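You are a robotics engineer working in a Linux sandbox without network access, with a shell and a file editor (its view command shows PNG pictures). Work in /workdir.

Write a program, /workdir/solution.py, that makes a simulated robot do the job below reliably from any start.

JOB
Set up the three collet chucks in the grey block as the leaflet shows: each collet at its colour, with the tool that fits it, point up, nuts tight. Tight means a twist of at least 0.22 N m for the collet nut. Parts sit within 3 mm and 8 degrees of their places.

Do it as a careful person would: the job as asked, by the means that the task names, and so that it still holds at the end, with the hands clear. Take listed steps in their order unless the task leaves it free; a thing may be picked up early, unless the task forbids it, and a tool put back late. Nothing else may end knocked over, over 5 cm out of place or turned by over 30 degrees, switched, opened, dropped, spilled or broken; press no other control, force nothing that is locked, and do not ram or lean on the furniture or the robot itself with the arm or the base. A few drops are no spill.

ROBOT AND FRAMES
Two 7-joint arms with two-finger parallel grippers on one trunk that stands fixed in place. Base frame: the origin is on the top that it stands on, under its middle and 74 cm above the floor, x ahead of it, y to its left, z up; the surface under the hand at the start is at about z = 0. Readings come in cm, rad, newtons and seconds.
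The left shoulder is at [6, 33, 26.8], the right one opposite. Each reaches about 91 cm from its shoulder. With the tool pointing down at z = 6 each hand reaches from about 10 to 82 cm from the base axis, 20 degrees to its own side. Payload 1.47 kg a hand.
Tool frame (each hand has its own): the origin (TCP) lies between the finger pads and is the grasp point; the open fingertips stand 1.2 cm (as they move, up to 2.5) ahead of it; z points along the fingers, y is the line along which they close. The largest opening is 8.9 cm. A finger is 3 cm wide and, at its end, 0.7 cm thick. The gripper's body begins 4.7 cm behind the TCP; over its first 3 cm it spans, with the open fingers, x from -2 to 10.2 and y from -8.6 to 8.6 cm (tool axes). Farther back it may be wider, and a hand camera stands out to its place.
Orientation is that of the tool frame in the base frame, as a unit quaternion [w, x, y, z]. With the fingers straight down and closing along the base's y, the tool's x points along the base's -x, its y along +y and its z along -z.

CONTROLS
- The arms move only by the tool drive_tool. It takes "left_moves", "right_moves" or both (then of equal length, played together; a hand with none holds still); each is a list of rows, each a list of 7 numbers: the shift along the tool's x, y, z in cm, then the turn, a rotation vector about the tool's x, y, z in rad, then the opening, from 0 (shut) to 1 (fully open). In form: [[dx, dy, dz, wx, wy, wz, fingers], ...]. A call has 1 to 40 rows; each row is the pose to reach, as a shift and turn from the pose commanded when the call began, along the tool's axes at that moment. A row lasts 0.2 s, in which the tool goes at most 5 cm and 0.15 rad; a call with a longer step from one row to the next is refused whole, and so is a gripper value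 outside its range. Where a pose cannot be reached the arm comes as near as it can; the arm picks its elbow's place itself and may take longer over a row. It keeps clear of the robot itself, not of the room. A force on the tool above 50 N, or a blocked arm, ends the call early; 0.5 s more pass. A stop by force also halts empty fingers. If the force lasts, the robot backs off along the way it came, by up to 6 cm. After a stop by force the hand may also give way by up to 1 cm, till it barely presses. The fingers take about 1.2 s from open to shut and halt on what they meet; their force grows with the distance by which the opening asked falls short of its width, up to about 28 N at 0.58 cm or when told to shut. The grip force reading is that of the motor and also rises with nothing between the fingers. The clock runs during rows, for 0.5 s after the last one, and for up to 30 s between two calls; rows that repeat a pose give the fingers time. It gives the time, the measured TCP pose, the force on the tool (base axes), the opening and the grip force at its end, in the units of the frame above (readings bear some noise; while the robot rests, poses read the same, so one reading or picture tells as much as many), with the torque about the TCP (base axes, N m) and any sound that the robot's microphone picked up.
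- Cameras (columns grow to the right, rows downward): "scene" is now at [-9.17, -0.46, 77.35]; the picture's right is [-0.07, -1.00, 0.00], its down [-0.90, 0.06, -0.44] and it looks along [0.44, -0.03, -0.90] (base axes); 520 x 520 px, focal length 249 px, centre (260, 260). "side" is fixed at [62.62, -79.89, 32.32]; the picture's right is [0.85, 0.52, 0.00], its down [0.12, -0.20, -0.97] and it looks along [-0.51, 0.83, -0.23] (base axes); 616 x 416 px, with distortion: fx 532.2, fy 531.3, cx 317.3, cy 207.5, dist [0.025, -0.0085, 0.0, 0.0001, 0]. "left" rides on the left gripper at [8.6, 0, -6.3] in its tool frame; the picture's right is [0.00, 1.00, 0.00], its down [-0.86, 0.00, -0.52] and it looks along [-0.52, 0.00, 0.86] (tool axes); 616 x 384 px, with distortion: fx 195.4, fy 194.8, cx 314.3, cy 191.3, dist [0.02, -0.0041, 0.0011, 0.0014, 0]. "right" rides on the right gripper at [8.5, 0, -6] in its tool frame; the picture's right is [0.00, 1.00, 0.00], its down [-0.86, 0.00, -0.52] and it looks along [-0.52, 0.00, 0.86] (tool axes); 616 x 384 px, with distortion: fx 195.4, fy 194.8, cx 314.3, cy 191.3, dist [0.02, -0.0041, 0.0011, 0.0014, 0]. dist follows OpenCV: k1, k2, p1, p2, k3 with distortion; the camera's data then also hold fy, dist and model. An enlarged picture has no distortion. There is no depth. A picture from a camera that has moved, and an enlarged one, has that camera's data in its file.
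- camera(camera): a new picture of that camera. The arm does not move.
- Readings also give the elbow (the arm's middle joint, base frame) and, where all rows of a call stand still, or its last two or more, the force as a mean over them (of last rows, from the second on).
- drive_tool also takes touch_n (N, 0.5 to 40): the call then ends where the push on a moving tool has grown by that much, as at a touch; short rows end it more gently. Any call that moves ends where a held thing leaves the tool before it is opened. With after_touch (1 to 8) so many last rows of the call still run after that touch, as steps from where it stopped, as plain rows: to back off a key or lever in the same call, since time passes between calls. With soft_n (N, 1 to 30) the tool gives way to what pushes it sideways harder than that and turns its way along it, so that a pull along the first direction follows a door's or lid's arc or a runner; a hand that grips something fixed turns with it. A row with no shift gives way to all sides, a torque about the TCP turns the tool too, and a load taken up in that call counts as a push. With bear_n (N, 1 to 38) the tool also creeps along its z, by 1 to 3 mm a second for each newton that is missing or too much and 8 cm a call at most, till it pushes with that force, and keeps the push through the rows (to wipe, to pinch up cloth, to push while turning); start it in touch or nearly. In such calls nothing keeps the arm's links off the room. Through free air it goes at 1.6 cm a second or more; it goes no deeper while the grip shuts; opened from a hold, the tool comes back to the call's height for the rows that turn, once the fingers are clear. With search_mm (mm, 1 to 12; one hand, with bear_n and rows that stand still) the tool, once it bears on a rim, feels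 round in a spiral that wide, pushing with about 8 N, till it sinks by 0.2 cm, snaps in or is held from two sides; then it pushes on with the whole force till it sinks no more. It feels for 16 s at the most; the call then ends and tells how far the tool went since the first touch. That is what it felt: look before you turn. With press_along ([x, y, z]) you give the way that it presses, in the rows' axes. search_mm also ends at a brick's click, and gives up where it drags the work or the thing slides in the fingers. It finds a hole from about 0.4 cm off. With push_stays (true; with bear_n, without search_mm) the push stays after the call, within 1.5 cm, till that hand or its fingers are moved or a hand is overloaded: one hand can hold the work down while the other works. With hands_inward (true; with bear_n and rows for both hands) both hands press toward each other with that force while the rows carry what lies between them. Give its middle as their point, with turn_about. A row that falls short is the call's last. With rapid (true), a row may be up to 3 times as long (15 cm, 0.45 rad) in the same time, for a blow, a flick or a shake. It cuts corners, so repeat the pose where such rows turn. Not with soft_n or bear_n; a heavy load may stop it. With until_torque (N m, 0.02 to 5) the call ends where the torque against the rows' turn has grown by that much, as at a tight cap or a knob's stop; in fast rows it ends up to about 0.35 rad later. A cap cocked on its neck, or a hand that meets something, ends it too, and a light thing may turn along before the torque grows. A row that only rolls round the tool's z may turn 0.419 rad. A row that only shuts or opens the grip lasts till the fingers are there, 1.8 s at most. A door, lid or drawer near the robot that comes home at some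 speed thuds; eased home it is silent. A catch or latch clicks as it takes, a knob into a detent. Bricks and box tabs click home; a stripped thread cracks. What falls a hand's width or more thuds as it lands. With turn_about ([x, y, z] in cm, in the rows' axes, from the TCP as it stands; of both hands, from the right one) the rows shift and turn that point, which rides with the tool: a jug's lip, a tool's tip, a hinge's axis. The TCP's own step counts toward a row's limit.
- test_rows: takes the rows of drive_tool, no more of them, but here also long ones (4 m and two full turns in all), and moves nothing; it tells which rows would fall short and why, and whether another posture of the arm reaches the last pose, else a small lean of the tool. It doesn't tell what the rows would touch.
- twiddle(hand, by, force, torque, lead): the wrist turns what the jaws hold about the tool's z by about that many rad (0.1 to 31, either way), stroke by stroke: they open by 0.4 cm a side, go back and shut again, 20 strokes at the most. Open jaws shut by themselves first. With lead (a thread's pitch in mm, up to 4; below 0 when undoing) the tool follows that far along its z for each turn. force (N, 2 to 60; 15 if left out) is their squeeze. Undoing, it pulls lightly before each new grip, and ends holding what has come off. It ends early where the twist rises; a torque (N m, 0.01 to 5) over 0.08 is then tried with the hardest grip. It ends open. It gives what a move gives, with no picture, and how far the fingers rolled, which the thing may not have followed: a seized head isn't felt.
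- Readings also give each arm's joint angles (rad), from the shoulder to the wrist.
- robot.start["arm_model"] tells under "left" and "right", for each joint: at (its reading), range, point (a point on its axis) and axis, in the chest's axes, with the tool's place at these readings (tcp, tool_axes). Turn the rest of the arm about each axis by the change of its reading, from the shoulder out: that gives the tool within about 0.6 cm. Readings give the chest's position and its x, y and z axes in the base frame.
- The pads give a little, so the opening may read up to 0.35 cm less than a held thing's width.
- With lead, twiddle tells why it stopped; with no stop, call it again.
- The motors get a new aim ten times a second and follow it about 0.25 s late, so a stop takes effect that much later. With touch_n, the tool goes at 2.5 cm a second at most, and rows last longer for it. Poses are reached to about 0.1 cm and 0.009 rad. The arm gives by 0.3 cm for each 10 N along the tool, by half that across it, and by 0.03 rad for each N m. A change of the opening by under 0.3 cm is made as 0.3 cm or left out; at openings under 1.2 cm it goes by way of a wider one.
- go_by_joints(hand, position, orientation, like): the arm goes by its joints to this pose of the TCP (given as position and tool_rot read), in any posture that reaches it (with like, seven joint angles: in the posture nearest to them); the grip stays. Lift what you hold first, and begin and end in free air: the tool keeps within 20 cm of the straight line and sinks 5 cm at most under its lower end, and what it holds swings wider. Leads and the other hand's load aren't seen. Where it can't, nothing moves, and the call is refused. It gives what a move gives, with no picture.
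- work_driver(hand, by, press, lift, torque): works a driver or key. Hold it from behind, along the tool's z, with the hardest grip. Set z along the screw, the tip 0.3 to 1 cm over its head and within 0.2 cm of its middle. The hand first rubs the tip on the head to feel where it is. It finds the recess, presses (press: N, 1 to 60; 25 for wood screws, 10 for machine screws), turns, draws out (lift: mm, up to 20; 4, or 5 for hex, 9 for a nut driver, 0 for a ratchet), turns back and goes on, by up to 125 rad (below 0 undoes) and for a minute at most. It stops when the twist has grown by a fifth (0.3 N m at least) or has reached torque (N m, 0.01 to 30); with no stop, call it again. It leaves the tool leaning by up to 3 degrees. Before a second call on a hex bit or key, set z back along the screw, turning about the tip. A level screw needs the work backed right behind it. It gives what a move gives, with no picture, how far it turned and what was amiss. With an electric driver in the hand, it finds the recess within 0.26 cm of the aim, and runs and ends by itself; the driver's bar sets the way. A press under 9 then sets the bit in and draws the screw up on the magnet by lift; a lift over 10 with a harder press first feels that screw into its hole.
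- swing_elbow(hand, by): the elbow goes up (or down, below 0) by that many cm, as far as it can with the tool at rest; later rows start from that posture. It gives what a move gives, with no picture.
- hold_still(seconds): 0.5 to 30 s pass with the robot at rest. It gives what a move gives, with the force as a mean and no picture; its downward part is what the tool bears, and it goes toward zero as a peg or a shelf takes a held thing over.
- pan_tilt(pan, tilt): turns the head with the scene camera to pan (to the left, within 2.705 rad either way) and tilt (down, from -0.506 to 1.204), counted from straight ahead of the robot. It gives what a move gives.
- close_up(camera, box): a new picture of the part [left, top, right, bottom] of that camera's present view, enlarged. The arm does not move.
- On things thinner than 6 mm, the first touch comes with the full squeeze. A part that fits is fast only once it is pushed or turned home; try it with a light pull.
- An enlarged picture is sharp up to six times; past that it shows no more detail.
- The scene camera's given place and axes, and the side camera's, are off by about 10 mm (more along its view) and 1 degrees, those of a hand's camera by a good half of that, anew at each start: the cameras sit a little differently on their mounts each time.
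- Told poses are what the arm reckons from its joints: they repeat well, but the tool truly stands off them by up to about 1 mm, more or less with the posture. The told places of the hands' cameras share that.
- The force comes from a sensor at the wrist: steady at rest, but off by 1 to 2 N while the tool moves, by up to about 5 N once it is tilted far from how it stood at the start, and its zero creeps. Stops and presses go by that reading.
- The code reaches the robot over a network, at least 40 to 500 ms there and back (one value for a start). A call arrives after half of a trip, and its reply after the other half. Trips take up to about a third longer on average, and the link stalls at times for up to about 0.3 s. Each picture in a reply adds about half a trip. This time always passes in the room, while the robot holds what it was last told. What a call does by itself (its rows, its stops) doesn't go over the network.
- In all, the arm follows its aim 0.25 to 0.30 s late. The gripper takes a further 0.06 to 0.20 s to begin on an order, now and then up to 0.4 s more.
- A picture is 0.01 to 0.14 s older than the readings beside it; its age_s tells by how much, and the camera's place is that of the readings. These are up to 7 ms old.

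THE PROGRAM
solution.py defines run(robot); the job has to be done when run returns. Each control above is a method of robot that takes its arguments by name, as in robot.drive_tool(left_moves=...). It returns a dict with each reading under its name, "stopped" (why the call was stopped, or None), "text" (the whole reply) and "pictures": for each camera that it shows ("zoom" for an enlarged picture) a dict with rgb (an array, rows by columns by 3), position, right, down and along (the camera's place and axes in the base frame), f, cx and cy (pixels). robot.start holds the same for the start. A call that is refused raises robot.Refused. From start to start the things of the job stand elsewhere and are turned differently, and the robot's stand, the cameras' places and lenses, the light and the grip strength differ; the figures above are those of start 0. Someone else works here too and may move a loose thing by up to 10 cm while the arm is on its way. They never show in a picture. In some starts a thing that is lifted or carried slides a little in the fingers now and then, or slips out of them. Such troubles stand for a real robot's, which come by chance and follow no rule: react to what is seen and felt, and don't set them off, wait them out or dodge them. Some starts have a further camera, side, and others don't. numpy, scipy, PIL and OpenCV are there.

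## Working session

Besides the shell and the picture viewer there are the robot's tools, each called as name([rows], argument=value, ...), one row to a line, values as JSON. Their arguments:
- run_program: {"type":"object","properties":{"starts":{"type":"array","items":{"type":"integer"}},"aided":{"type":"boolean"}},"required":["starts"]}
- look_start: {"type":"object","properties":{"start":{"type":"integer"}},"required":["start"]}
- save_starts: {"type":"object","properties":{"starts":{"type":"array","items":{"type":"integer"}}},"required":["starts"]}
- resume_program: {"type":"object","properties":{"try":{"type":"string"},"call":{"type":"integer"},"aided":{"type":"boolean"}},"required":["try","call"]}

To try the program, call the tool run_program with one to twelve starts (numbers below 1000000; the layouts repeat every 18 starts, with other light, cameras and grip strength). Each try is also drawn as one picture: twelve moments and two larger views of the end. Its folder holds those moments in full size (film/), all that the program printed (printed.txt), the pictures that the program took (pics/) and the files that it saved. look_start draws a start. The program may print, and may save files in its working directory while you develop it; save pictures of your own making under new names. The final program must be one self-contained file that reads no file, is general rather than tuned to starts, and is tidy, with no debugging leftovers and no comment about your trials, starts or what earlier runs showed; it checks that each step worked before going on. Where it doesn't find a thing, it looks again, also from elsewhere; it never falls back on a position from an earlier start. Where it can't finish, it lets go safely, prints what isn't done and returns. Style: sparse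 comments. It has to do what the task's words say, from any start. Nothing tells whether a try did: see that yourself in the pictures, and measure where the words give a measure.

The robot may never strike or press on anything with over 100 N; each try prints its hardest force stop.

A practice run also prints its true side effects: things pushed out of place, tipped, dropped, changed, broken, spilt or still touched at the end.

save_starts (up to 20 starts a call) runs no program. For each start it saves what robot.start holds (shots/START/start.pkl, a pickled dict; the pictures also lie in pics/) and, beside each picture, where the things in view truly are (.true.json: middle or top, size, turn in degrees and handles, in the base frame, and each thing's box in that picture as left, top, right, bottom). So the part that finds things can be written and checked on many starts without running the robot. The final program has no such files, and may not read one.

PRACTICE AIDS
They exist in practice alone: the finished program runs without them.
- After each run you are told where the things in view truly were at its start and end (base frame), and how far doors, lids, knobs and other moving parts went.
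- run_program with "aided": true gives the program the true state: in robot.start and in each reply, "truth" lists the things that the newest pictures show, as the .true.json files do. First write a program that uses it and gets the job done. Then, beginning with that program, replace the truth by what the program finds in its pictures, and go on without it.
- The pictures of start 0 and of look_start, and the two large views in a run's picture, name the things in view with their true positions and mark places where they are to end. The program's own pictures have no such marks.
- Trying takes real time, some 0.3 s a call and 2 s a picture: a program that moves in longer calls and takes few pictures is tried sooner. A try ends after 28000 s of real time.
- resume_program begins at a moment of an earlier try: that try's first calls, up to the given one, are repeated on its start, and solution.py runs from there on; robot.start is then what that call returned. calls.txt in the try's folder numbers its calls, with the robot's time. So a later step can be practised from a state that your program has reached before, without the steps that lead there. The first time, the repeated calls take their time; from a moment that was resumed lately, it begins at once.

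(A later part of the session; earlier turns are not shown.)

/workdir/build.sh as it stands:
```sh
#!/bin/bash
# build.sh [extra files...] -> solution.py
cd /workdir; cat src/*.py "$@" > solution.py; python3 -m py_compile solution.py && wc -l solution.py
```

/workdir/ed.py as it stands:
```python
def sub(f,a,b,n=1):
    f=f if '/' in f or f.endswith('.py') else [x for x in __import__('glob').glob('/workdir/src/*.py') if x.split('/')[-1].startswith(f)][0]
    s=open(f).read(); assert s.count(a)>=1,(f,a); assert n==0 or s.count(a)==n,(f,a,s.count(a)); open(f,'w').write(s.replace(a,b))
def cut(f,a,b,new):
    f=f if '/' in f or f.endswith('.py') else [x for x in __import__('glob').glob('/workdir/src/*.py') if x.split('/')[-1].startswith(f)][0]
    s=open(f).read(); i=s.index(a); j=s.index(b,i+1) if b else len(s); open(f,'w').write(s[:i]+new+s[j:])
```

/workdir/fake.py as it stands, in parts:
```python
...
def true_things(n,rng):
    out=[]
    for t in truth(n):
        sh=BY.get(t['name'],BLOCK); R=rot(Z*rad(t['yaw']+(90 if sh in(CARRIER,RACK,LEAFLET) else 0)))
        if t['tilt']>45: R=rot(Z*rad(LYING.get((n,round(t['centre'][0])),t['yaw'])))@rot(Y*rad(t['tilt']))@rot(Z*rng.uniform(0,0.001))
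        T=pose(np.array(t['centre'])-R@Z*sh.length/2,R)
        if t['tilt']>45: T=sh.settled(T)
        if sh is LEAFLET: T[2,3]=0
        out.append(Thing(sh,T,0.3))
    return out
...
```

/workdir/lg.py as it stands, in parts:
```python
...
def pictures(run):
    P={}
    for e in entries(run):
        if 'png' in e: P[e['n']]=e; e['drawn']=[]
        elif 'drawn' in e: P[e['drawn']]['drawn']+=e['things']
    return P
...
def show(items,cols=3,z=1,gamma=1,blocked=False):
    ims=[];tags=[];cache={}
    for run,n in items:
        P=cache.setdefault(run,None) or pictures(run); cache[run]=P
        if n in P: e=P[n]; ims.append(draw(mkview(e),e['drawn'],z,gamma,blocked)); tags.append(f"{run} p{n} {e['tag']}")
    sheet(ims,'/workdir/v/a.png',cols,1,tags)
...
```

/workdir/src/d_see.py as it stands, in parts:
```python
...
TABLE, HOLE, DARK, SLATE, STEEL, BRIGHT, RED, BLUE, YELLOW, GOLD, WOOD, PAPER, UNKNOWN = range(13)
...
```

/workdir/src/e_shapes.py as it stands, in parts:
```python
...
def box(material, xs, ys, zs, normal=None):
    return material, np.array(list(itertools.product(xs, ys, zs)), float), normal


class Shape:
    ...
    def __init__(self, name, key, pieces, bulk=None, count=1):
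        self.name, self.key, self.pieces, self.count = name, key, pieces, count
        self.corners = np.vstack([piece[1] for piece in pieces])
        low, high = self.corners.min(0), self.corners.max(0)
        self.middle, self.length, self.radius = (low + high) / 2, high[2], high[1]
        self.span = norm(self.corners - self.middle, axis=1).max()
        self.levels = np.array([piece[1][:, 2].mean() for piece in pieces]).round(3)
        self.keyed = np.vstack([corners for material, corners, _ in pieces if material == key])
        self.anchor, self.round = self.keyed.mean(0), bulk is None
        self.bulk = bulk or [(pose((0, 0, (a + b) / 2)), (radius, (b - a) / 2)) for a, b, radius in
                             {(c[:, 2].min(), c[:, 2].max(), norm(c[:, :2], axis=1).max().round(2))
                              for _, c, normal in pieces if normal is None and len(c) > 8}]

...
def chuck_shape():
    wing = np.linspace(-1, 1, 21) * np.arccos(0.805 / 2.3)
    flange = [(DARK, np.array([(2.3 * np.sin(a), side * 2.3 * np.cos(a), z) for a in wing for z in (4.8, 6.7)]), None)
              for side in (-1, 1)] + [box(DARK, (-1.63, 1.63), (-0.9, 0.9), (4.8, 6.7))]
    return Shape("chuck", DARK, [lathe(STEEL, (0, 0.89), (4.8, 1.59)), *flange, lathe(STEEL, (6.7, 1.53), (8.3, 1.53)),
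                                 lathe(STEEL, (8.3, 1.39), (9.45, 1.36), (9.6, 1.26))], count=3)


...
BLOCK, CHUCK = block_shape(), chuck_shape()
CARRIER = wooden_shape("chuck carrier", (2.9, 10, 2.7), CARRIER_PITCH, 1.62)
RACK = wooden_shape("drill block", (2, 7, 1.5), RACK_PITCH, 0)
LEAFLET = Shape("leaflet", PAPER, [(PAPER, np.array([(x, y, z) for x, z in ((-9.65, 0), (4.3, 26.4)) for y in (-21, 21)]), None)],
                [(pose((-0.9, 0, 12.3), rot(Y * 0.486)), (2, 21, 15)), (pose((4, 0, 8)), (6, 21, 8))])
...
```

View /workdir/v/a.png

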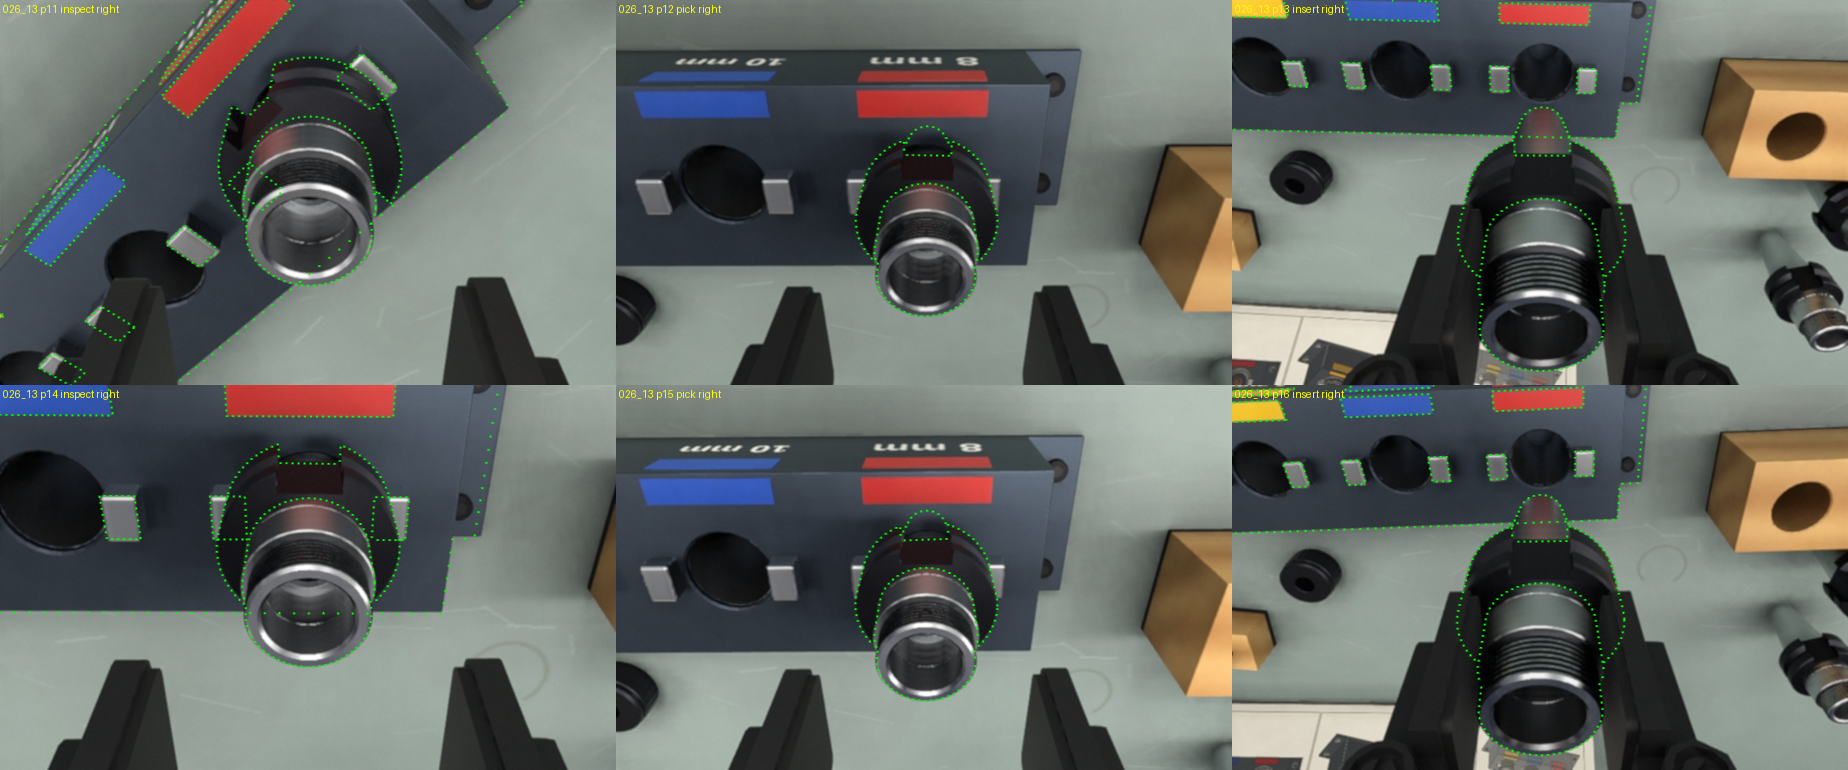

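```bash
cd /workdir; python3 - <<'E'
from ed import *
sub('e_shapes','np.array([(2.3 * np.sin(a), side * 2.3 * np.cos(a), z) for a in wing','np.array([(side * 2.3 * np.cos(a), 2.3 * np.sin(a), z) for a in wing')
sub('e_shapes','box(DARK, (-1.63, 1.63), (-0.9, 0.9), (4.8, 6.7))','box(DARK, (-0.9, 0.9), (-1.63, 1.63), (4.8, 6.7))')
sub('e_shapes','(low + high) / 2, high[2], high[1]','(low + high) / 2, high[2], high[:2].max()')
sub('fake.py','(90 if sh in(CARRIER,RACK,LEAFLET) else 0)','(90 if sh in(CARRIER,RACK,LEAFLET,CHUCK) else 0)')
E
grep -n "radius" src/*.py | grep "shape.radius" | cut -c1-170; ./build.sh dev.py
```

```text
src/g_world.py:130:                if self.missing(thing.shape) and all(norm(t.middle - thing.middle) > thing.shape.radius
src/h_job.py:226:            if self.hand.width < 0.6 * 2 * self.held.shape.radius * (0.66 if self.held.shape is CHUCK else 1):
1842 solution.py
```

run_program(starts=[0,12,13,15], aided=true)

```text
start 0: the program ran to its end; ended at 1221 s after 609 calls; force stops 0; side effects: none; picture: runs/027_start0/film.png
truly, at the start (base frame, cm): collet chuck middle [14.3, 20.5, 4.8], turned -136.0 degrees; red collet middle [25.8, -27.0, 1.7], turned 135.0 degrees; gold drill middle [45.8, -33.1, 4.9], turned -95.0 degrees; collet chuck middle [22.0, 19.7, 4.8], turned 158.0 degrees; blue collet middle [19.3, -36.3, 1.7], turned 56.0 degrees; silver reamer middle [45.4, -37.9, 4.9], turned -95.0 degrees; collet chuck middle [20.7, 10.9, 2.2], turned 33.0 degrees; yellow collet middle [7.5, -14.3, 1.7], turned 96.0 degrees; black tap middle [46.2, -28.4, 4.9], turned -95.0 degrees; collet nut middle [17.9, -19.4, 1.0], turned 176.0 degrees; collet nut middle [37.6, -26.4, 1.0], turned 49.0 degrees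; collet nut middle [28.3, -34.3, 1.0], turned -47.0 degrees; collet chuck leaflet middle [53.6, 1.2, 13.3], turned -106.0 degrees; chuck carrier block middle [30.5, 24.0, 2.7], turned -90.0 degrees; drill block middle [45.8, -33.1, 1.5], turned -95.0 degrees
truly, at the end (base frame, cm): collet chuck middle [27.0, -5.0, 5.5], turned -90.0 degrees; red collet middle [25.8, -27.0, 1.7], turned 135.0 degrees; gold drill middle [45.8, -33.1, 4.9], turned -95.0 degrees; collet chuck middle [27.0, 2.5, 5.5], turned -89.0 degrees; blue collet middle [19.3, -36.3, 1.7], turned 56.0 degrees; silver reamer middle [45.4, -37.9, 4.9], turned -95.0 degrees; collet chuck middle [24.7, -12.3, 7.3], turned 28.0 degrees; yellow collet middle [7.5, -14.3, 1.7], turned 96.0 degrees; black tap middle [46.2, -28.4, 4.9], turned -95.0 degrees; collet nut middle [17.9, -19.4, 1.0], turned 176.0 degrees; collet nut middle [37.6, -26.4, 1.0], turned 49.0 degrees; collet nut middle [28.3, -34.3, 1.0], turned -47.0 degrees
blue: the chuck cannot be brought to the blue place as it is held
blue: the chuck is not where it was
yellow: the chuck was not found
yellow: the chuck was not found
yellow: the chuck did not stay in its place
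yellow: the chuck was not found
yellow: the chuck was not found
yellow: the chuck is not where it was
yellow: the chuck is out of reach
yellow: the chuck is out of reach
Stopped: the chuck could not be set in at yellow.
Not done: red collet at red, gold drill at red, nut at red, blue collet at blue, silver reamer at blue, nut at blue, chuck at yellow, yellow collet at yellow, black tap at yellow, nut at yellow, tightening at red, tightening at blue, tightening at yellow.

start 12: the program ran to its end; ended at 481 s after 262 calls; force stops 0; side effects: none; picture: runs/027_start12/film.png
truly, at the start (base frame, cm): collet chuck middle [41.9, 26.2, 4.8], turned 27.0 degrees; red collet middle [26.8, -34.5, 1.7], turned -102.0 degrees; gold drill middle [47.1, -30.6, 4.9], turned -79.0 degrees; collet chuck middle [39.6, 14.6, 4.8], turned 26.0 degrees; blue collet middle [15.4, -40.7, 1.7], turned 96.0 degrees; silver reamer middle [48.0, -35.3, 4.9], turned -79.0 degrees; collet chuck middle [20.2, 2.9, 5.4], turned -113.0 degrees; yellow collet middle [13.5, -24.5, 1.7], turned -63.0 degrees; black tap middle [46.2, -25.8, 4.9], turned -79.0 degrees; collet nut middle [38.6, -18.1, 1.0], turned 132.0 degrees; collet nut middle [38.3, -33.8, 1.0], turned -164.0 degrees; collet nut middle [43.4, -48.5, 1.0], turned -2.0 degrees; chuck carrier block middle [22.9, 9.1, 2.7], turned -113.0 degrees; collet chuck leaflet middle [63.8, -17.8, 13.3], turned -93.0 degrees; drill block middle [47.1, -30.6, 1.5], turned -79.0 degrees
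truly, at the end (base frame, cm): collet chuck middle [27.0, -22.5, 5.5], turned 90.0 degrees; red collet middle [27.1, -7.5, 9.6], turned -59.0 degrees; gold drill middle [47.1, -30.6, 4.9], turned -79.0 degrees; collet chuck middle [27.0, -15.0, 5.5], turned 90.0 degrees; blue collet middle [27.1, -15.0, 9.6], turned 153.0 degrees; silver reamer middle [48.0, -35.3, 4.9], turned -79.0 degrees; collet chuck middle [27.0, -7.5, 5.5], turned -90.0 degrees; yellow collet middle [27.1, -22.5, 9.6], turned -64.0 degrees; black tap middle [46.2, -25.8, 4.9], turned -79.0 degrees; collet nut middle [38.6, -18.1, 1.0], turned 132.0 degrees; collet nut middle [38.3, -33.8, 1.0], turned -164.0 degrees; collet nut middle [43.4, -48.5, 1.0], turned -2.0 degrees
blue: the chuck stands too high
yellow: the chuck is not where it was
yellow: the yellow collet did not stay in its place
yellow: the yellow collet is out of reach
yellow: the yellow collet is out of reach
yellow: the yellow collet is out of reach
yellow: the yellow collet is out of reach
yellow: the yellow collet is out of reach
yellow: the yellow collet is out of reach
yellow: the yellow collet is out of reach
Stopped: the yellow collet could not be set in at yellow.
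Not done: gold drill at red, nut at red, silver reamer at blue, nut at blue, yellow collet at yellow, black tap at yellow, nut at yellow, tightening at red, tightening at blue, tightening at yellow.

start 13: the program ran to its end; ended at 556 s after 313 calls; force stops 0; side effects: none; picture: runs/027_start13/film.png
truly, at the start (base frame, cm): collet chuck middle [43.1, 21.8, 4.8], turned -163.0 degrees; red collet middle [16.6, -25.7, 1.7], turned -105.0 degrees; gold drill middle [42.1, -28.1, 4.9], turned -100.0 degrees; collet chuck middle [35.8, 22.7, 4.8], turned 84.0 degrees; blue collet middle [31.9, -26.1, 1.7], turned -31.0 degrees; silver reamer middle [41.3, -32.8, 4.9], turned -100.0 degrees; collet chuck middle [41.0, 4.5, 4.8], turned -133.0 degrees; yellow collet middle [16.8, -12.7, 1.7], turned 119.0 degrees; black tap middle [42.9, -23.4, 4.9], turned -100.0 degrees; collet nut middle [37.3, -15.4, 1.0], turned 122.0 degrees; collet nut middle [26.2, -30.3, 1.0], turned -60.0 degrees; collet nut middle [19.5, -46.6, 1.0], turned -19.0 degrees; collet chuck leaflet middle [62.9, -15.2, 13.3], turned -93.0 degrees; drill block middle [42.1, -28.1, 1.5], turned -100.0 degrees; chuck carrier block middle [30.5, 24.0, 2.7], turned -90.0 degrees
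truly, at the end (base frame, cm): collet chuck middle [45.1, -1.1, 2.2], turned -47.0 degrees; red collet middle [16.6, -25.7, 1.7], turned -105.0 degrees; gold drill middle [42.1, -28.1, 4.9], turned -100.0 degrees; collet chuck middle [27.0, -5.0, 5.5], turned 88.0 degrees; blue collet middle [31.9, -26.1, 1.7], turned -31.0 degrees; silver reamer middle [41.3, -32.8, 4.9], turned -100.0 degrees; collet chuck middle [27.0, 2.5, 5.5], turned 92.0 degrees; yellow collet middle [16.8, -12.7, 1.7], turned 119.0 degrees; black tap middle [42.9, -23.4, 4.9], turned -100.0 degrees; collet nut middle [37.3, -15.4, 1.0], turned 122.0 degrees; collet nut middle [26.2, -30.3, 1.0], turned -60.0 degrees; collet nut middle [19.5, -46.6, 1.0], turned -19.0 degrees
blue: the chuck is not where it was
blue: the chuck is not where it was
blue: the chuck did not stay in its place
blue: the chuck is not where it was
blue: the chuck does not go in at blue
blue: the chuck does not go in at blue
blue: the chuck does not go in at blue
blue: the chuck does not go in at blue
Stopped: the left hand was stopped on its way: stopped in row 7 (left hand): the held thing left the tool; the commanded pose is now the measured one.
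Not done: red collet at red, gold drill at red, nut at red, chuck at blue, blue collet at blue, silver reamer at blue, nut at blue, chuck at yellow, yellow collet at yellow, black tap at yellow, nut at yellow, tightening at red, tightening at blue, tightening at yellow.

start 15: the program ran to its end; ended at 1009 s after 406 calls; force stops 0; side effects: none; picture: runs/027_start15/film.png
truly, at the start (base frame, cm): collet chuck middle [51.3, 21.5, 4.8], turned 57.0 degrees; red collet middle [17.3, -16.3, 1.7], turned -145.0 degrees; gold drill middle [45.4, -27.4, 4.9], turned -76.0 degrees; collet chuck middle [40.9, 8.0, 4.8], turned -153.0 degrees; blue collet middle [32.6, -40.3, 1.7], turned -168.0 degrees; silver reamer middle [46.5, -32.1, 4.9], turned -76.0 degrees; collet chuck middle [33.2, 6.0, 4.8], turned -135.0 degrees; yellow collet middle [16.1, -23.6, 1.7], turned 78.0 degrees; black tap middle [44.2, -22.8, 4.9], turned -76.0 degrees; collet nut middle [39.1, -12.9, 1.0], turned -103.0 degrees; collet nut middle [34.3, -29.0, 1.0], turned -70.0 degrees; collet nut middle [18.0, -35.2, 1.0], turned 30.0 degrees; chuck carrier block middle [30.5, 24.0, 2.7], turned -90.0 degrees; collet chuck leaflet middle [62.6, -13.9, 13.3], turned -85.0 degrees; drill block middle [45.4, -27.4, 1.5], turned -76.0 degrees
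truly, at the end (base frame, cm): collet chuck middle [27.0, -12.5, 5.4], turned 88.0 degrees; red collet middle [27.0, 2.5, 9.5], turned -128.0 degrees; gold drill middle [27.0, 2.5, 11.0], turned -19.0 degrees; collet chuck middle [27.0, -5.0, 5.4], turned 88.0 degrees; blue collet middle [27.1, -5.0, 9.5], turned -120.0 degrees; silver reamer middle [27.1, -5.0, 11.0], turned -53.0 degrees; collet chuck middle [27.0, 2.5, 5.4], turned -92.0 degrees; yellow collet middle [27.1, -12.6, 9.5], turned -68.0 degrees; black tap middle [27.1, -12.6, 11.0], turned -60.0 degrees; collet nut middle [27.0, 2.5, 10.6], turned -89.0 degrees; collet nut middle [27.0, -5.0, 10.6], turned -47.0 degrees; collet nut middle [27.0, -12.6, 10.6], turned 75.0 degrees
yellow: the chuck is not where it was
All three chucks are set up.
```

```bash
cd /workdir; sed -n '/===== fill blue/,$p' runs/027_start13/say.txt | head -64 | cut -c1-170
```

```text
[45 p11 90s] ===== fill blue 0
[52 p11 101s] go approach left [35.6 22.7  9.4] yaw 15 pitch 0 cost 0.0
[53 p12 102s] observe eye [27. 20. 27.] missing []
[55 p13 106s]  refine chuck sup 0.29 [35.65 22.44  0.  ] spin 1.7
[55 p13 106s] !! blue: the chuck is not where it was
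[58 p13 109s] go approach left [43.  21.7  9.4] yaw 30 pitch 0 cost 0.0
[59 p14 112s] observe eye [35. 17. 27.] missing []
[61 p15 117s]  refine chuck sup 0.39 [43.31 21.69  0.  ] spin 70.6
[61 p15 117s] !! blue: the chuck is not where it was
[64 p15 121s] go approach left [36.2 22.5  9.4] yaw 15 pitch 0 cost 0.0
[65 p16 123s] observe eye [28. 20. 27.] missing []
[67 p17 127s]  refine chuck sup 0.51 [36.15 22.44  0.  ] spin -10.9
[73 p17 140s] go insert left [27.1 -4.9 10. ] yaw 26 pitch -0 cost 0.0
[74 p18 141s]  fit chuck sup 0.62 foot [27.21 -5.18 10.48] d [-0.02 -0.32  0.87] deg [ 0.1  3.4 -5.2]
[74 p18 141s]  fit grey block sup 0.27 foot [27.17 -5.02 -0.  ] d [ 0.13 -0.13  0.  ] deg [ 0.   0.  -0.3]
[77 p18 144s] go insert left [26.4 -4.8 10.9] yaw 21 pitch -3 cost 0.0
[78 p19 146s]  fit chuck sup 0.72 foot [26.49 -5.07 11.17] d [0.52 0.08 0.08] deg [-1.2  5.8 -1.9]
[78 p19 146s]  fit grey block sup 0.24 foot [27.13 -5.   -0.  ] d [ 0.1 -0.1  0. ] deg [ 0.   0.  -0.3]
[81 p19 149s] go insert left [25.9 -4.9 10.9] yaw 19 pitch -9 cost 0.0
[82 p20 151s]  fit chuck sup 0.69 foot [26.91 -4.88 11.3 ] d [ 0.05  0.05 -0.01] deg [-0.4  0.4  0.2]
[82 p20 151s]  fit grey block sup 0.21 foot [27.12 -5.02 -0.  ] d [ 0.09 -0.13  0.  ] deg [0.  0.  0.9]
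[84 p20 161s]  feel False tcp [26.02 -4.93 11.58] foot [27.3  -5.07  1.28] F [ 1.2 -0.2 -4.1] w 3.04
[86 p20 165s]  feel False tcp [25.82 -4.97 11.96] foot [27.02 -4.92  1.65] F [ 2.  -1.3 -3.7] w 3.04
[88 p20 170s]  feel False tcp [25.86 -4.84 11.86] foot [27.12 -4.94  1.56] F [ 1.7 -1.3 -3.6] w 3.0
[90 p20 175s]  feel False tcp [25.79 -5.06 12.18] foot [26.93 -4.9   1.87] F [ 1.8 -2.2 -3.5] w 3.0
[92 p20 180s]  feel False tcp [25.82 -4.7  12.21] foot [27.04 -4.92  1.91] F [ 0.8 -1.6 -3.7] w 3.0
[94 p20 185s]  feel False tcp [25.91 -5.17 12.11] foot [27.06 -4.88  1.8 ] F [ 1.5 -1.3 -3.8] w 3.0
[96 p20 192s]  feel False tcp [25.9  -4.71 12.08] foot [27.1  -4.96  1.78] F [ 1.  -2.4 -3.7] w 3.0
[98 p20 196s]  feel False tcp [25.82 -4.9  12.2 ] foot [27.05 -4.99  1.9 ] F [ 1.3 -1.2 -3.5] w 3.0
[101 p21 199s]  fit grey block sup 0.28 foot [27.27 -5.02 -0.  ] d [ 0.23 -0.12  0.  ] deg [0.  0.  0.4]
[101 p21 199s]  fit chuck sup 0.39 foot [27.11 -5.15  1.27] d [ 0.08 -0.25  0.65] deg [0.  0.  4.4]
[101 p21 199s] !! blue: the chuck did not stay in its place
[104 p21 203s] go approach left [43.3 21.5  9.4] yaw 60 pitch 0 cost 0.0
[105 p22 206s] observe eye [39. 14. 27.] missing ['chuck']
[107 p23 209s]  refine chuck sup 0.29 [43.28 21.27  0.  ] spin 17.1
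[107 p23 209s] !! blue: the chuck is not where it was
[109 p23 211s] go look left [47.3 25.8 27.6] yaw 60 pitch 15 cost 0.2
[119 p27 220s] mount [ 9.19  0.29 -7.17] 0.98
[120 p28 223s] observe eye [44. 20. 37.] missing ['chuck']
[123 p28 227s] go approach left [43.  21.6  9.4] yaw 45 pitch 0 cost 0.0
[124 p29 230s] observe eye [36. 15. 28.] missing ['chuck']
[126 p30 233s]  refine chuck sup 0.85 [43.03 21.69  0.  ] spin 107.5
[132 p30 246s] go insert left [27.  -4.9 10.1] yaw 118 pitch -0 cost 0.0
[133 p31 247s]  fit chuck sup 0.76 foot [26.99 -4.8  10.95] d [-0.09 -0.02  0.35] deg [0.4 1.7 0.2]
[133 p31 247s]  fit grey block sup 0.69 foot [27.   -5.11 -0.  ] d [-0.04 -0.22  0.  ] deg [ 0.   0.  -0.3]
[135 p31 250s]  feel False tcp [27.25 -5.47 19.73] foot [27.07 -5.2   9.95] F [-0.6  0.4 -2. ] w 3.08
[139 p31 256s] go insert left [27.2 -5.4 10.4] yaw 118 pitch -2 cost 0.0
[140 p32 257s]  fit chuck sup 0.80 foot [26.96 -5.02 11.31] d [-0.03 -0.01 -0.01] deg [ 0.1 -0.3 -0.2]
[140 p32 257s]  fit grey block sup 0.68 foot [27.02 -5.08 -0.  ] d [0.03 0.03 0.  ] deg [0. 0. 0.]
[142 p32 261s]  feel False tcp [27.18 -5.39 18.63] foot [26.97 -5.1   8.86] F [-0.2 -0.4 -3. ] w 3.08
[146 p32 267s] go insert left [27.2 -5.3 10.4] yaw 117 pitch -1 cost 0.0
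[147 p33 268s]  fit chuck sup 0.79 foot [26.98 -4.96 11.31] d [-0.11  0.02 -0.  ] deg [-0.1 -0.9 -0.1]
[147 p33 268s]  fit grey block sup 0.68 foot [27.02 -5.1  -0.  ] d [-0.01 -0.01  0.  ] deg [ 0.  0. -0.]
[149 p33 273s]  feel False tcp [27.21 -5.34 18.65] foot [26.99 -5.14  8.88] F [ 0.3 -0.8 -2.5] w 3.08
[153 p33 278s] go insert left [27.2 -5.3 10.4] yaw 117 pitch -1 cost 0.0
[154 p34 279s]  fit chuck sup 0.76 foot [27.06 -5.12 11.28] d [ 0.01 -0.02  0.04] deg [0.2 0.4 0. ]
[154 p34 279s]  fit grey block sup 0.67 foot [26.97 -5.1  -0.  ] d [-0.05 -0.01  0.  ] deg [0. 0. 0.]
[156 p34 284s]  feel False tcp [27.2  -5.33 18.63] foot [27.02 -5.11  8.82] F [ 0.1 -0.5 -2.4] w 3.08
[160 p34 289s] go insert left [27.2 -5.4 10.4] yaw 117 pitch -1 cost 0.0
[161 p35 290s]  fit chuck sup 0.80 foot [26.92 -5.04 11.33] d [-0.05  0.03 -0.02] deg [-0.3 -0.6 -3.4]
[161 p35 290s]  fit grey block sup 0.67 foot [27.   -5.07 -0.  ] d [0.03 0.04 0.  ] deg [ 0.  0. -0.]
[163 p35 296s]  feel False tcp [27.1  -5.34 18.64] foot [26.97 -5.1   8.85] F [-0.1 -0.4 -2.7] w 3.08
[165 p35 299s] !! blue: the chuck does not go in at blue
[167 p35 303s] go set_down left [40.3 -4.1  9.8] yaw 144 pitch -0 cost 0.4
```

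```bash
cd /workdir; sed -n '/===== fill blue/,$p' runs/027_start0/say.txt | grep -v "go look\|observe" | head -60 | cut -c1-170; echo; sed -n '/===== fill yellow 1/,$p' runs/027_start12/say.txt | head -16 | cut -c1-170
```

```text
[60 p16 125s] ===== fill blue 0
[61 p16 126s] go approach right FAILED
[65 p16 133s] TEST left hand would fall short: row 1 (row 1: the arm would meet the robot's body; short by 34.2 cm and 0.401 rad; another posture of the arm reaches the l
[70 p16 138s] go approach left [17.9 14.1  4.5] yaw 122 pitch 17 cost 2.5
[73 p18 142s]  refine chuck sup 0.71 [23.82  7.28  1.28] spin 157.0
[78 p18 154s] TEST left hand would fall short: row 1 (row 1: the arm would meet the robot's body; short by 13.1 cm and 1.606 rad; another posture of the arm reaches the l
[81 p18 160s] REFUSED go_by_joints {'hand': 'left', 'position': [16.147206381161624, -14.497514208734252, 35.89892786563907], 'orientation': [-0.07721825093451219, -0.251
[82 p18 161s] TEST left hand would fall short: row 1 (row 1: the arm would meet the robot's body; short by 4.3 cm and 0.419 rad; another posture of the arm reaches the la
[84 p18 164s] REFUSED go_by_joints {'hand': 'left', 'position': [23.55115447850043, -13.584480911544205, 46.41391677606172], 'orientation': [-0.05880493460037895, -0.3258
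[85 p18 165s] TEST left hand would fall short: row 1 (row 1: the arm would meet the robot's body; short by 5.0 cm and 0.384 rad; another posture of the arm reaches the la
[87 p18 167s] REFUSED go_by_joints {'hand': 'left', 'position': [26.18927876548523, -13.063932005889576, 54.58985965030589], 'orientation': [-0.03240203786280666, -0.3273
[87 p18 167s] go insert left FAILED
[88 p18 168s] TEST left hand would fall short: row 1 (row 1: joint 1, 7 at its end (1 is at the shoulder); short by 18.3 cm and 1.065 rad; another posture of the arm reac
[90 p18 171s] REFUSED go_by_joints {'hand': 'left', 'position': [19.370897753409917, -18.984277992163577, 76.01803772585603], 'orientation': [0.11430551775018348, 0.20646
[91 p18 172s] TEST left hand would fall short: row 1 (row 1: joint 1, 7 at its end (1 is at the shoulder); short by 33.5 cm and 1.414 rad; another posture of the arm reac
[94 p18 179s] REFUSED go_by_joints {'hand': 'left', 'position': [28.6513004575661, -21.504768913584858, 83.6877122284626], 'orientation': [0.09327335909319866, 0.21152807
[95 p18 181s] TEST left hand would fall short: row 1 (row 1: joint 7 at its end (1 is at the shoulder); short by 39.3 cm and 1.414 rad; another posture of the arm reaches
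[97 p18 184s] REFUSED go_by_joints {'hand': 'left', 'position': [46.445301514429005, -8.51287101574753, 85.51784330475138], 'orientation': [0.0757012414276912, 0.38110823
[97 p18 184s] go insert left FAILED
[97 p18 184s] !! blue: the chuck cannot be brought to the blue place as it is held
[99 p18 186s] REFUSED go_by_joints {'hand': 'left', 'position': [52.897380615328466, -3.9572227095323864, 63.48342166576282], 'orientation': [0.5894267032654106, 0.676356
[101 p18 187s] REFUSED go_by_joints {'hand': 'left', 'position': [51.30366002745212, -6.189561959704921, 64.01676571231914], 'orientation': [0.5969615492114551, 0.6635003
[102 p18 187s] TEST left hand would fall short: row 1 (row 1: joint 5, 6 at its end (1 is at the shoulder); short by 30.2 cm and 1.047 rad; another posture of the arm rea
[104 p18 190s] REFUSED go_by_joints {'hand': 'left', 'position': [42.96724386782054, -10.653345065744553, 95.03989857149156], 'orientation': [0.5098683135511192, 0.301172
[106 p18 192s] REFUSED go_by_joints {'hand': 'left', 'position': [56.92729480746372, 6.882435899136411, 82.32296886994578], 'orientation': [0.4609087262534884, 0.53403870
[108 p18 193s] REFUSED go_by_joints {'hand': 'left', 'position': [56.379500238294405, 6.54455536514622, 83.23262711596809], 'orientation': [0.4672492937922326, 0.52075825
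[109 p18 194s] TEST left hand would fall short: row 1 (row 1: joint 5, 6 at its end (1 is at the shoulder); short by 25.2 cm and 0.873 rad; another posture of the arm rea
[111 p18 197s] REFUSED go_by_joints {'hand': 'left', 'position': [45.48499218975122, -2.713045827407065, 99.72786676697076], 'orientation': [0.4935450101506475, 0.2619422
[113 p18 198s] REFUSED go_by_joints {'hand': 'left', 'position': [46.46739560221533, -5.528510576872746, 64.74834221606991], 'orientation': [0.6106633367452808, 0.6815345
[115 p18 199s] REFUSED go_by_joints {'hand': 'left', 'position': [44.929061599728534, -6.6880591845833575, 65.41716458068525], 'orientation': [0.6111771107078515, 0.67352
[116 p18 200s] TEST left hand would fall short: row 1 (row 1: joint 5, 6 at its end (1 is at the shoulder); short by 20.7 cm and 0.716 rad; another posture of the arm rea
[117 p18 200s] REFUSED go_by_joints {'hand': 'left', 'position': [43.59673566448751, 19.445473226125067, 104.57128599046345], 'orientation': [0.24920044356296636, 0.37381
[118 p18 201s] TEST left hand would fall short: row 1 (row 1: joint 5, 6 at its end (1 is at the shoulder); short by 20.7 cm and 0.716 rad; another posture of the arm rea
[119 p18 202s] REFUSED go_by_joints {'hand': 'left', 'position': [43.59673566448751, 19.445473226125067, 104.57128599046345], 'orientation': [0.24920044356296636, 0.37381
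[120 p18 202s] TEST left hand would fall short: row 1 (row 1: joint 5, 6 at its end (1 is at the shoulder); short by 30.9 cm and 0.838 rad; another posture of the arm rea
[121 p18 203s] REFUSED go_by_joints {'hand': 'left', 'position': [43.59673566448751, 19.445473226125067, 104.57128599046345], 'orientation': [0.24920044356296636, 0.37381
[122 p18 204s] TEST left hand would fall short: row 1 (row 1: joint 5, 6 at its end (1 is at the shoulder); short by 30.9 cm and 0.838 rad; another posture of the arm rea
[123 p18 204s] REFUSED go_by_joints {'hand': 'left', 'position': [43.59673566448751, 19.445473226125067, 104.57128599046345], 'orientation': [0.24920044356296636, 0.37381
[124 p18 205s] TEST left hand would fall short: row 1 (row 1: joint 5, 6 at its end (1 is at the shoulder); short by 36.9 cm and 0.995 rad; another posture of the arm rea
[125 p18 206s] REFUSED go_by_joints {'hand': 'left', 'position': [43.59673566448751, 19.445473226125067, 104.57128599046345], 'orientation': [0.24920044356296636, 0.37381
[126 p18 206s] TEST left hand would fall short: row 1 (row 1: joint 5, 6 at its end (1 is at the shoulder); short by 36.9 cm and 0.995 rad; another posture of the arm rea
[127 p18 207s] REFUSED go_by_joints {'hand': 'left', 'position': [43.59673566448751, 19.445473226125067, 104.57128599046345], 'orientation': [0.24920044356296636, 0.37381
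[128 p18 208s] TEST left hand would fall short: row 1 (row 1: joint 2, 7 at its end (1 is at the shoulder); short by 7.4 cm and 0.175 rad; another posture of the arm reac
[129 p18 209s] REFUSED go_by_joints {'hand': 'left', 'position': [40.407938873155885, -3.406375245180243, 69.21436837676842], 'orientation': [0.14760247322940734, 0.39787
[130 p18 209s] TEST left hand would fall short: row 1 (row 1: joint 2, 7 at its end (1 is at the shoulder); short by 7.4 cm and 0.175 rad; another posture of the arm reac
[131 p18 210s] REFUSED go_by_joints {'hand': 'left', 'position': [44.359384406226056, -1.090088387476321, 67.15112992919528], 'orientation': [0.15320994361303228, 0.45130
[131 p18 210s] go set_down left FAILED
[134 p18 242s]  feel False tcp [45.89 14.4  52.87] foot [47.63 14.2  62.26] F [-0.1 -0.1 -4.8] w 3.0
[135 p18 243s] ['heard: thud']
[143 p18 253s] TEST left hand would fall short: row 1 (row 1: the arm would meet the robot's body; short by 3.2 cm and 3.142 rad; another posture of the arm reaches the l
[144 p18 255s] TEST left hand would fall short: row 1 (row 1: the arm would meet the robot's body; short by 3.2 cm and 3.142 rad; another posture of the arm reaches the l
[147 p18 258s] TEST left hand would fall short: row 1 (row 1: the arm would meet the robot's body; short by 3.2 cm and 2.985 rad; another posture of the arm reaches the l
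[149 p18 261s] TEST left hand would fall short: row 1 (row 1: the arm would meet the robot's body; short by 3.2 cm and 2.985 rad; another posture of the arm reaches the l
[181 p18 298s] TEST left hand would fall short: row 1 (row 1: joint 6 at its end (1 is at the shoulder); short by 0.2 cm and 0.07 rad; another posture of the arm reaches 
[182 p18 299s] TEST left hand would fall short: row 1 (row 1: joint 6 at its end (1 is at the shoulder); short by 0.4 cm and 0.175 rad; another posture of the arm reaches
[183 p18 300s] TEST left hand would fall short: row 1 (row 1: joint 5, 6 at its end (1 is at the shoulder); short by 0.6 cm and 0.175 rad; another posture of the arm reac
[184 p18 301s] TEST left hand would fall short: row 1 (row 1: joint 6 at its end (1 is at the shoulder); short by 0.2 cm and 0.07 rad; another posture of the arm reaches 
[185 p18 303s] TEST left hand would fall short: row 1 (row 1: joint 6 at its end (1 is at the shoulder); short by 0.4 cm and 0.175 rad; another posture of the arm reaches
[186 p18 304s] TEST left hand would fall short: row 1 (row 1: joint 5, 6 at its end (1 is at the shoulder); short by 0.6 cm and 0.175 rad; another posture of the arm reac
[189 p18 309s] TEST left hand would fall short: row 1 (row 1: joint 6 at its end (1 is at the shoulder); short by 0.7 cm and 0.611 rad; another posture of the arm reaches

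[193 p40 337s] ===== fill yellow 1
[196 p40 340s] go approach right [ 13.7 -23.9   5.1] yaw -120 pitch -40 cost 3.5
[197 p41 342s] observe eye [ 19. -15.  15.] missing []
[199 p42 346s]  refine yellow collet sup 0.79 [ 13.34 -24.67   0.  ] spin 0.0
[205 p42 356s] go insert right [ 27.3 -21.9  13. ] yaw -120 pitch -40 cost 0.0
[206 p43 357s]  fit yellow collet sup 0.96 foot [ 26.87 -22.7   13.68] d [-0.09 -0.    0.21] deg [ 0.5  1.2 -0.4]
[206 p43 357s]  fit stack sup 0.76 foot [ 26.84 -22.74  -0.  ] d [-0.12 -0.24  0.  ] deg [ 0.   0.  -0.3]
[208 p43 363s]  feel False tcp [ 27.29 -21.9   13.12] foot [ 26.82 -22.78   7.89] F [-0.2 -0.2  1.1] w 1.96
[211 p44 366s]  fit stack sup 0.51 foot [ 26.66 -23.16  -0.  ] d [-0.18 -0.42 -0.  ] deg [0.  0.  0.6]
[211 p44 366s]  fit yellow collet sup 0.30 foot [ 26.66 -23.16   7.81] d [ 0.    0.   -0.04] deg [0. 0. 0.]
[211 p44 366s] !! yellow: the yellow collet did not stay in its place
[213 p44 370s] go look right [ 24.5 -17.5  27.9] yaw 120 pitch 15 cost 2.2
[215 p45 372s]  refine grey block sup 0.89 [ 26.92 -14.94  -0.  ] spin -0.0
[215 p45 373s] observe eye [ 28. -24.  36.] missing ['yellow collet']
[217 p45 375s] go look right [15.4 -6.4 29.3] yaw 120 pitch 0 cost 1.5
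[218 p46 376s]  refine grey block sup 0.94 [ 26.81 -14.89  -0.  ] spin 0.1
```

```bash
cd /workdir; grep REFUSED runs/027_start0/say.txt | sed 's/.*} //' | cut -c1-400 | sort | uniq -c; python3 - <<'E'
from lg import *
show([('027_12',43),('027_12',44),('027_0',18)]+[('027_15',n) for n,e in pictures('027_15').items() if e['tag'].split()[0] in('insert','inspect') and n>40][::1][-15:][::2][:9],cols=3)
E
```

```text
     38 it found no way there; nothing moved
```

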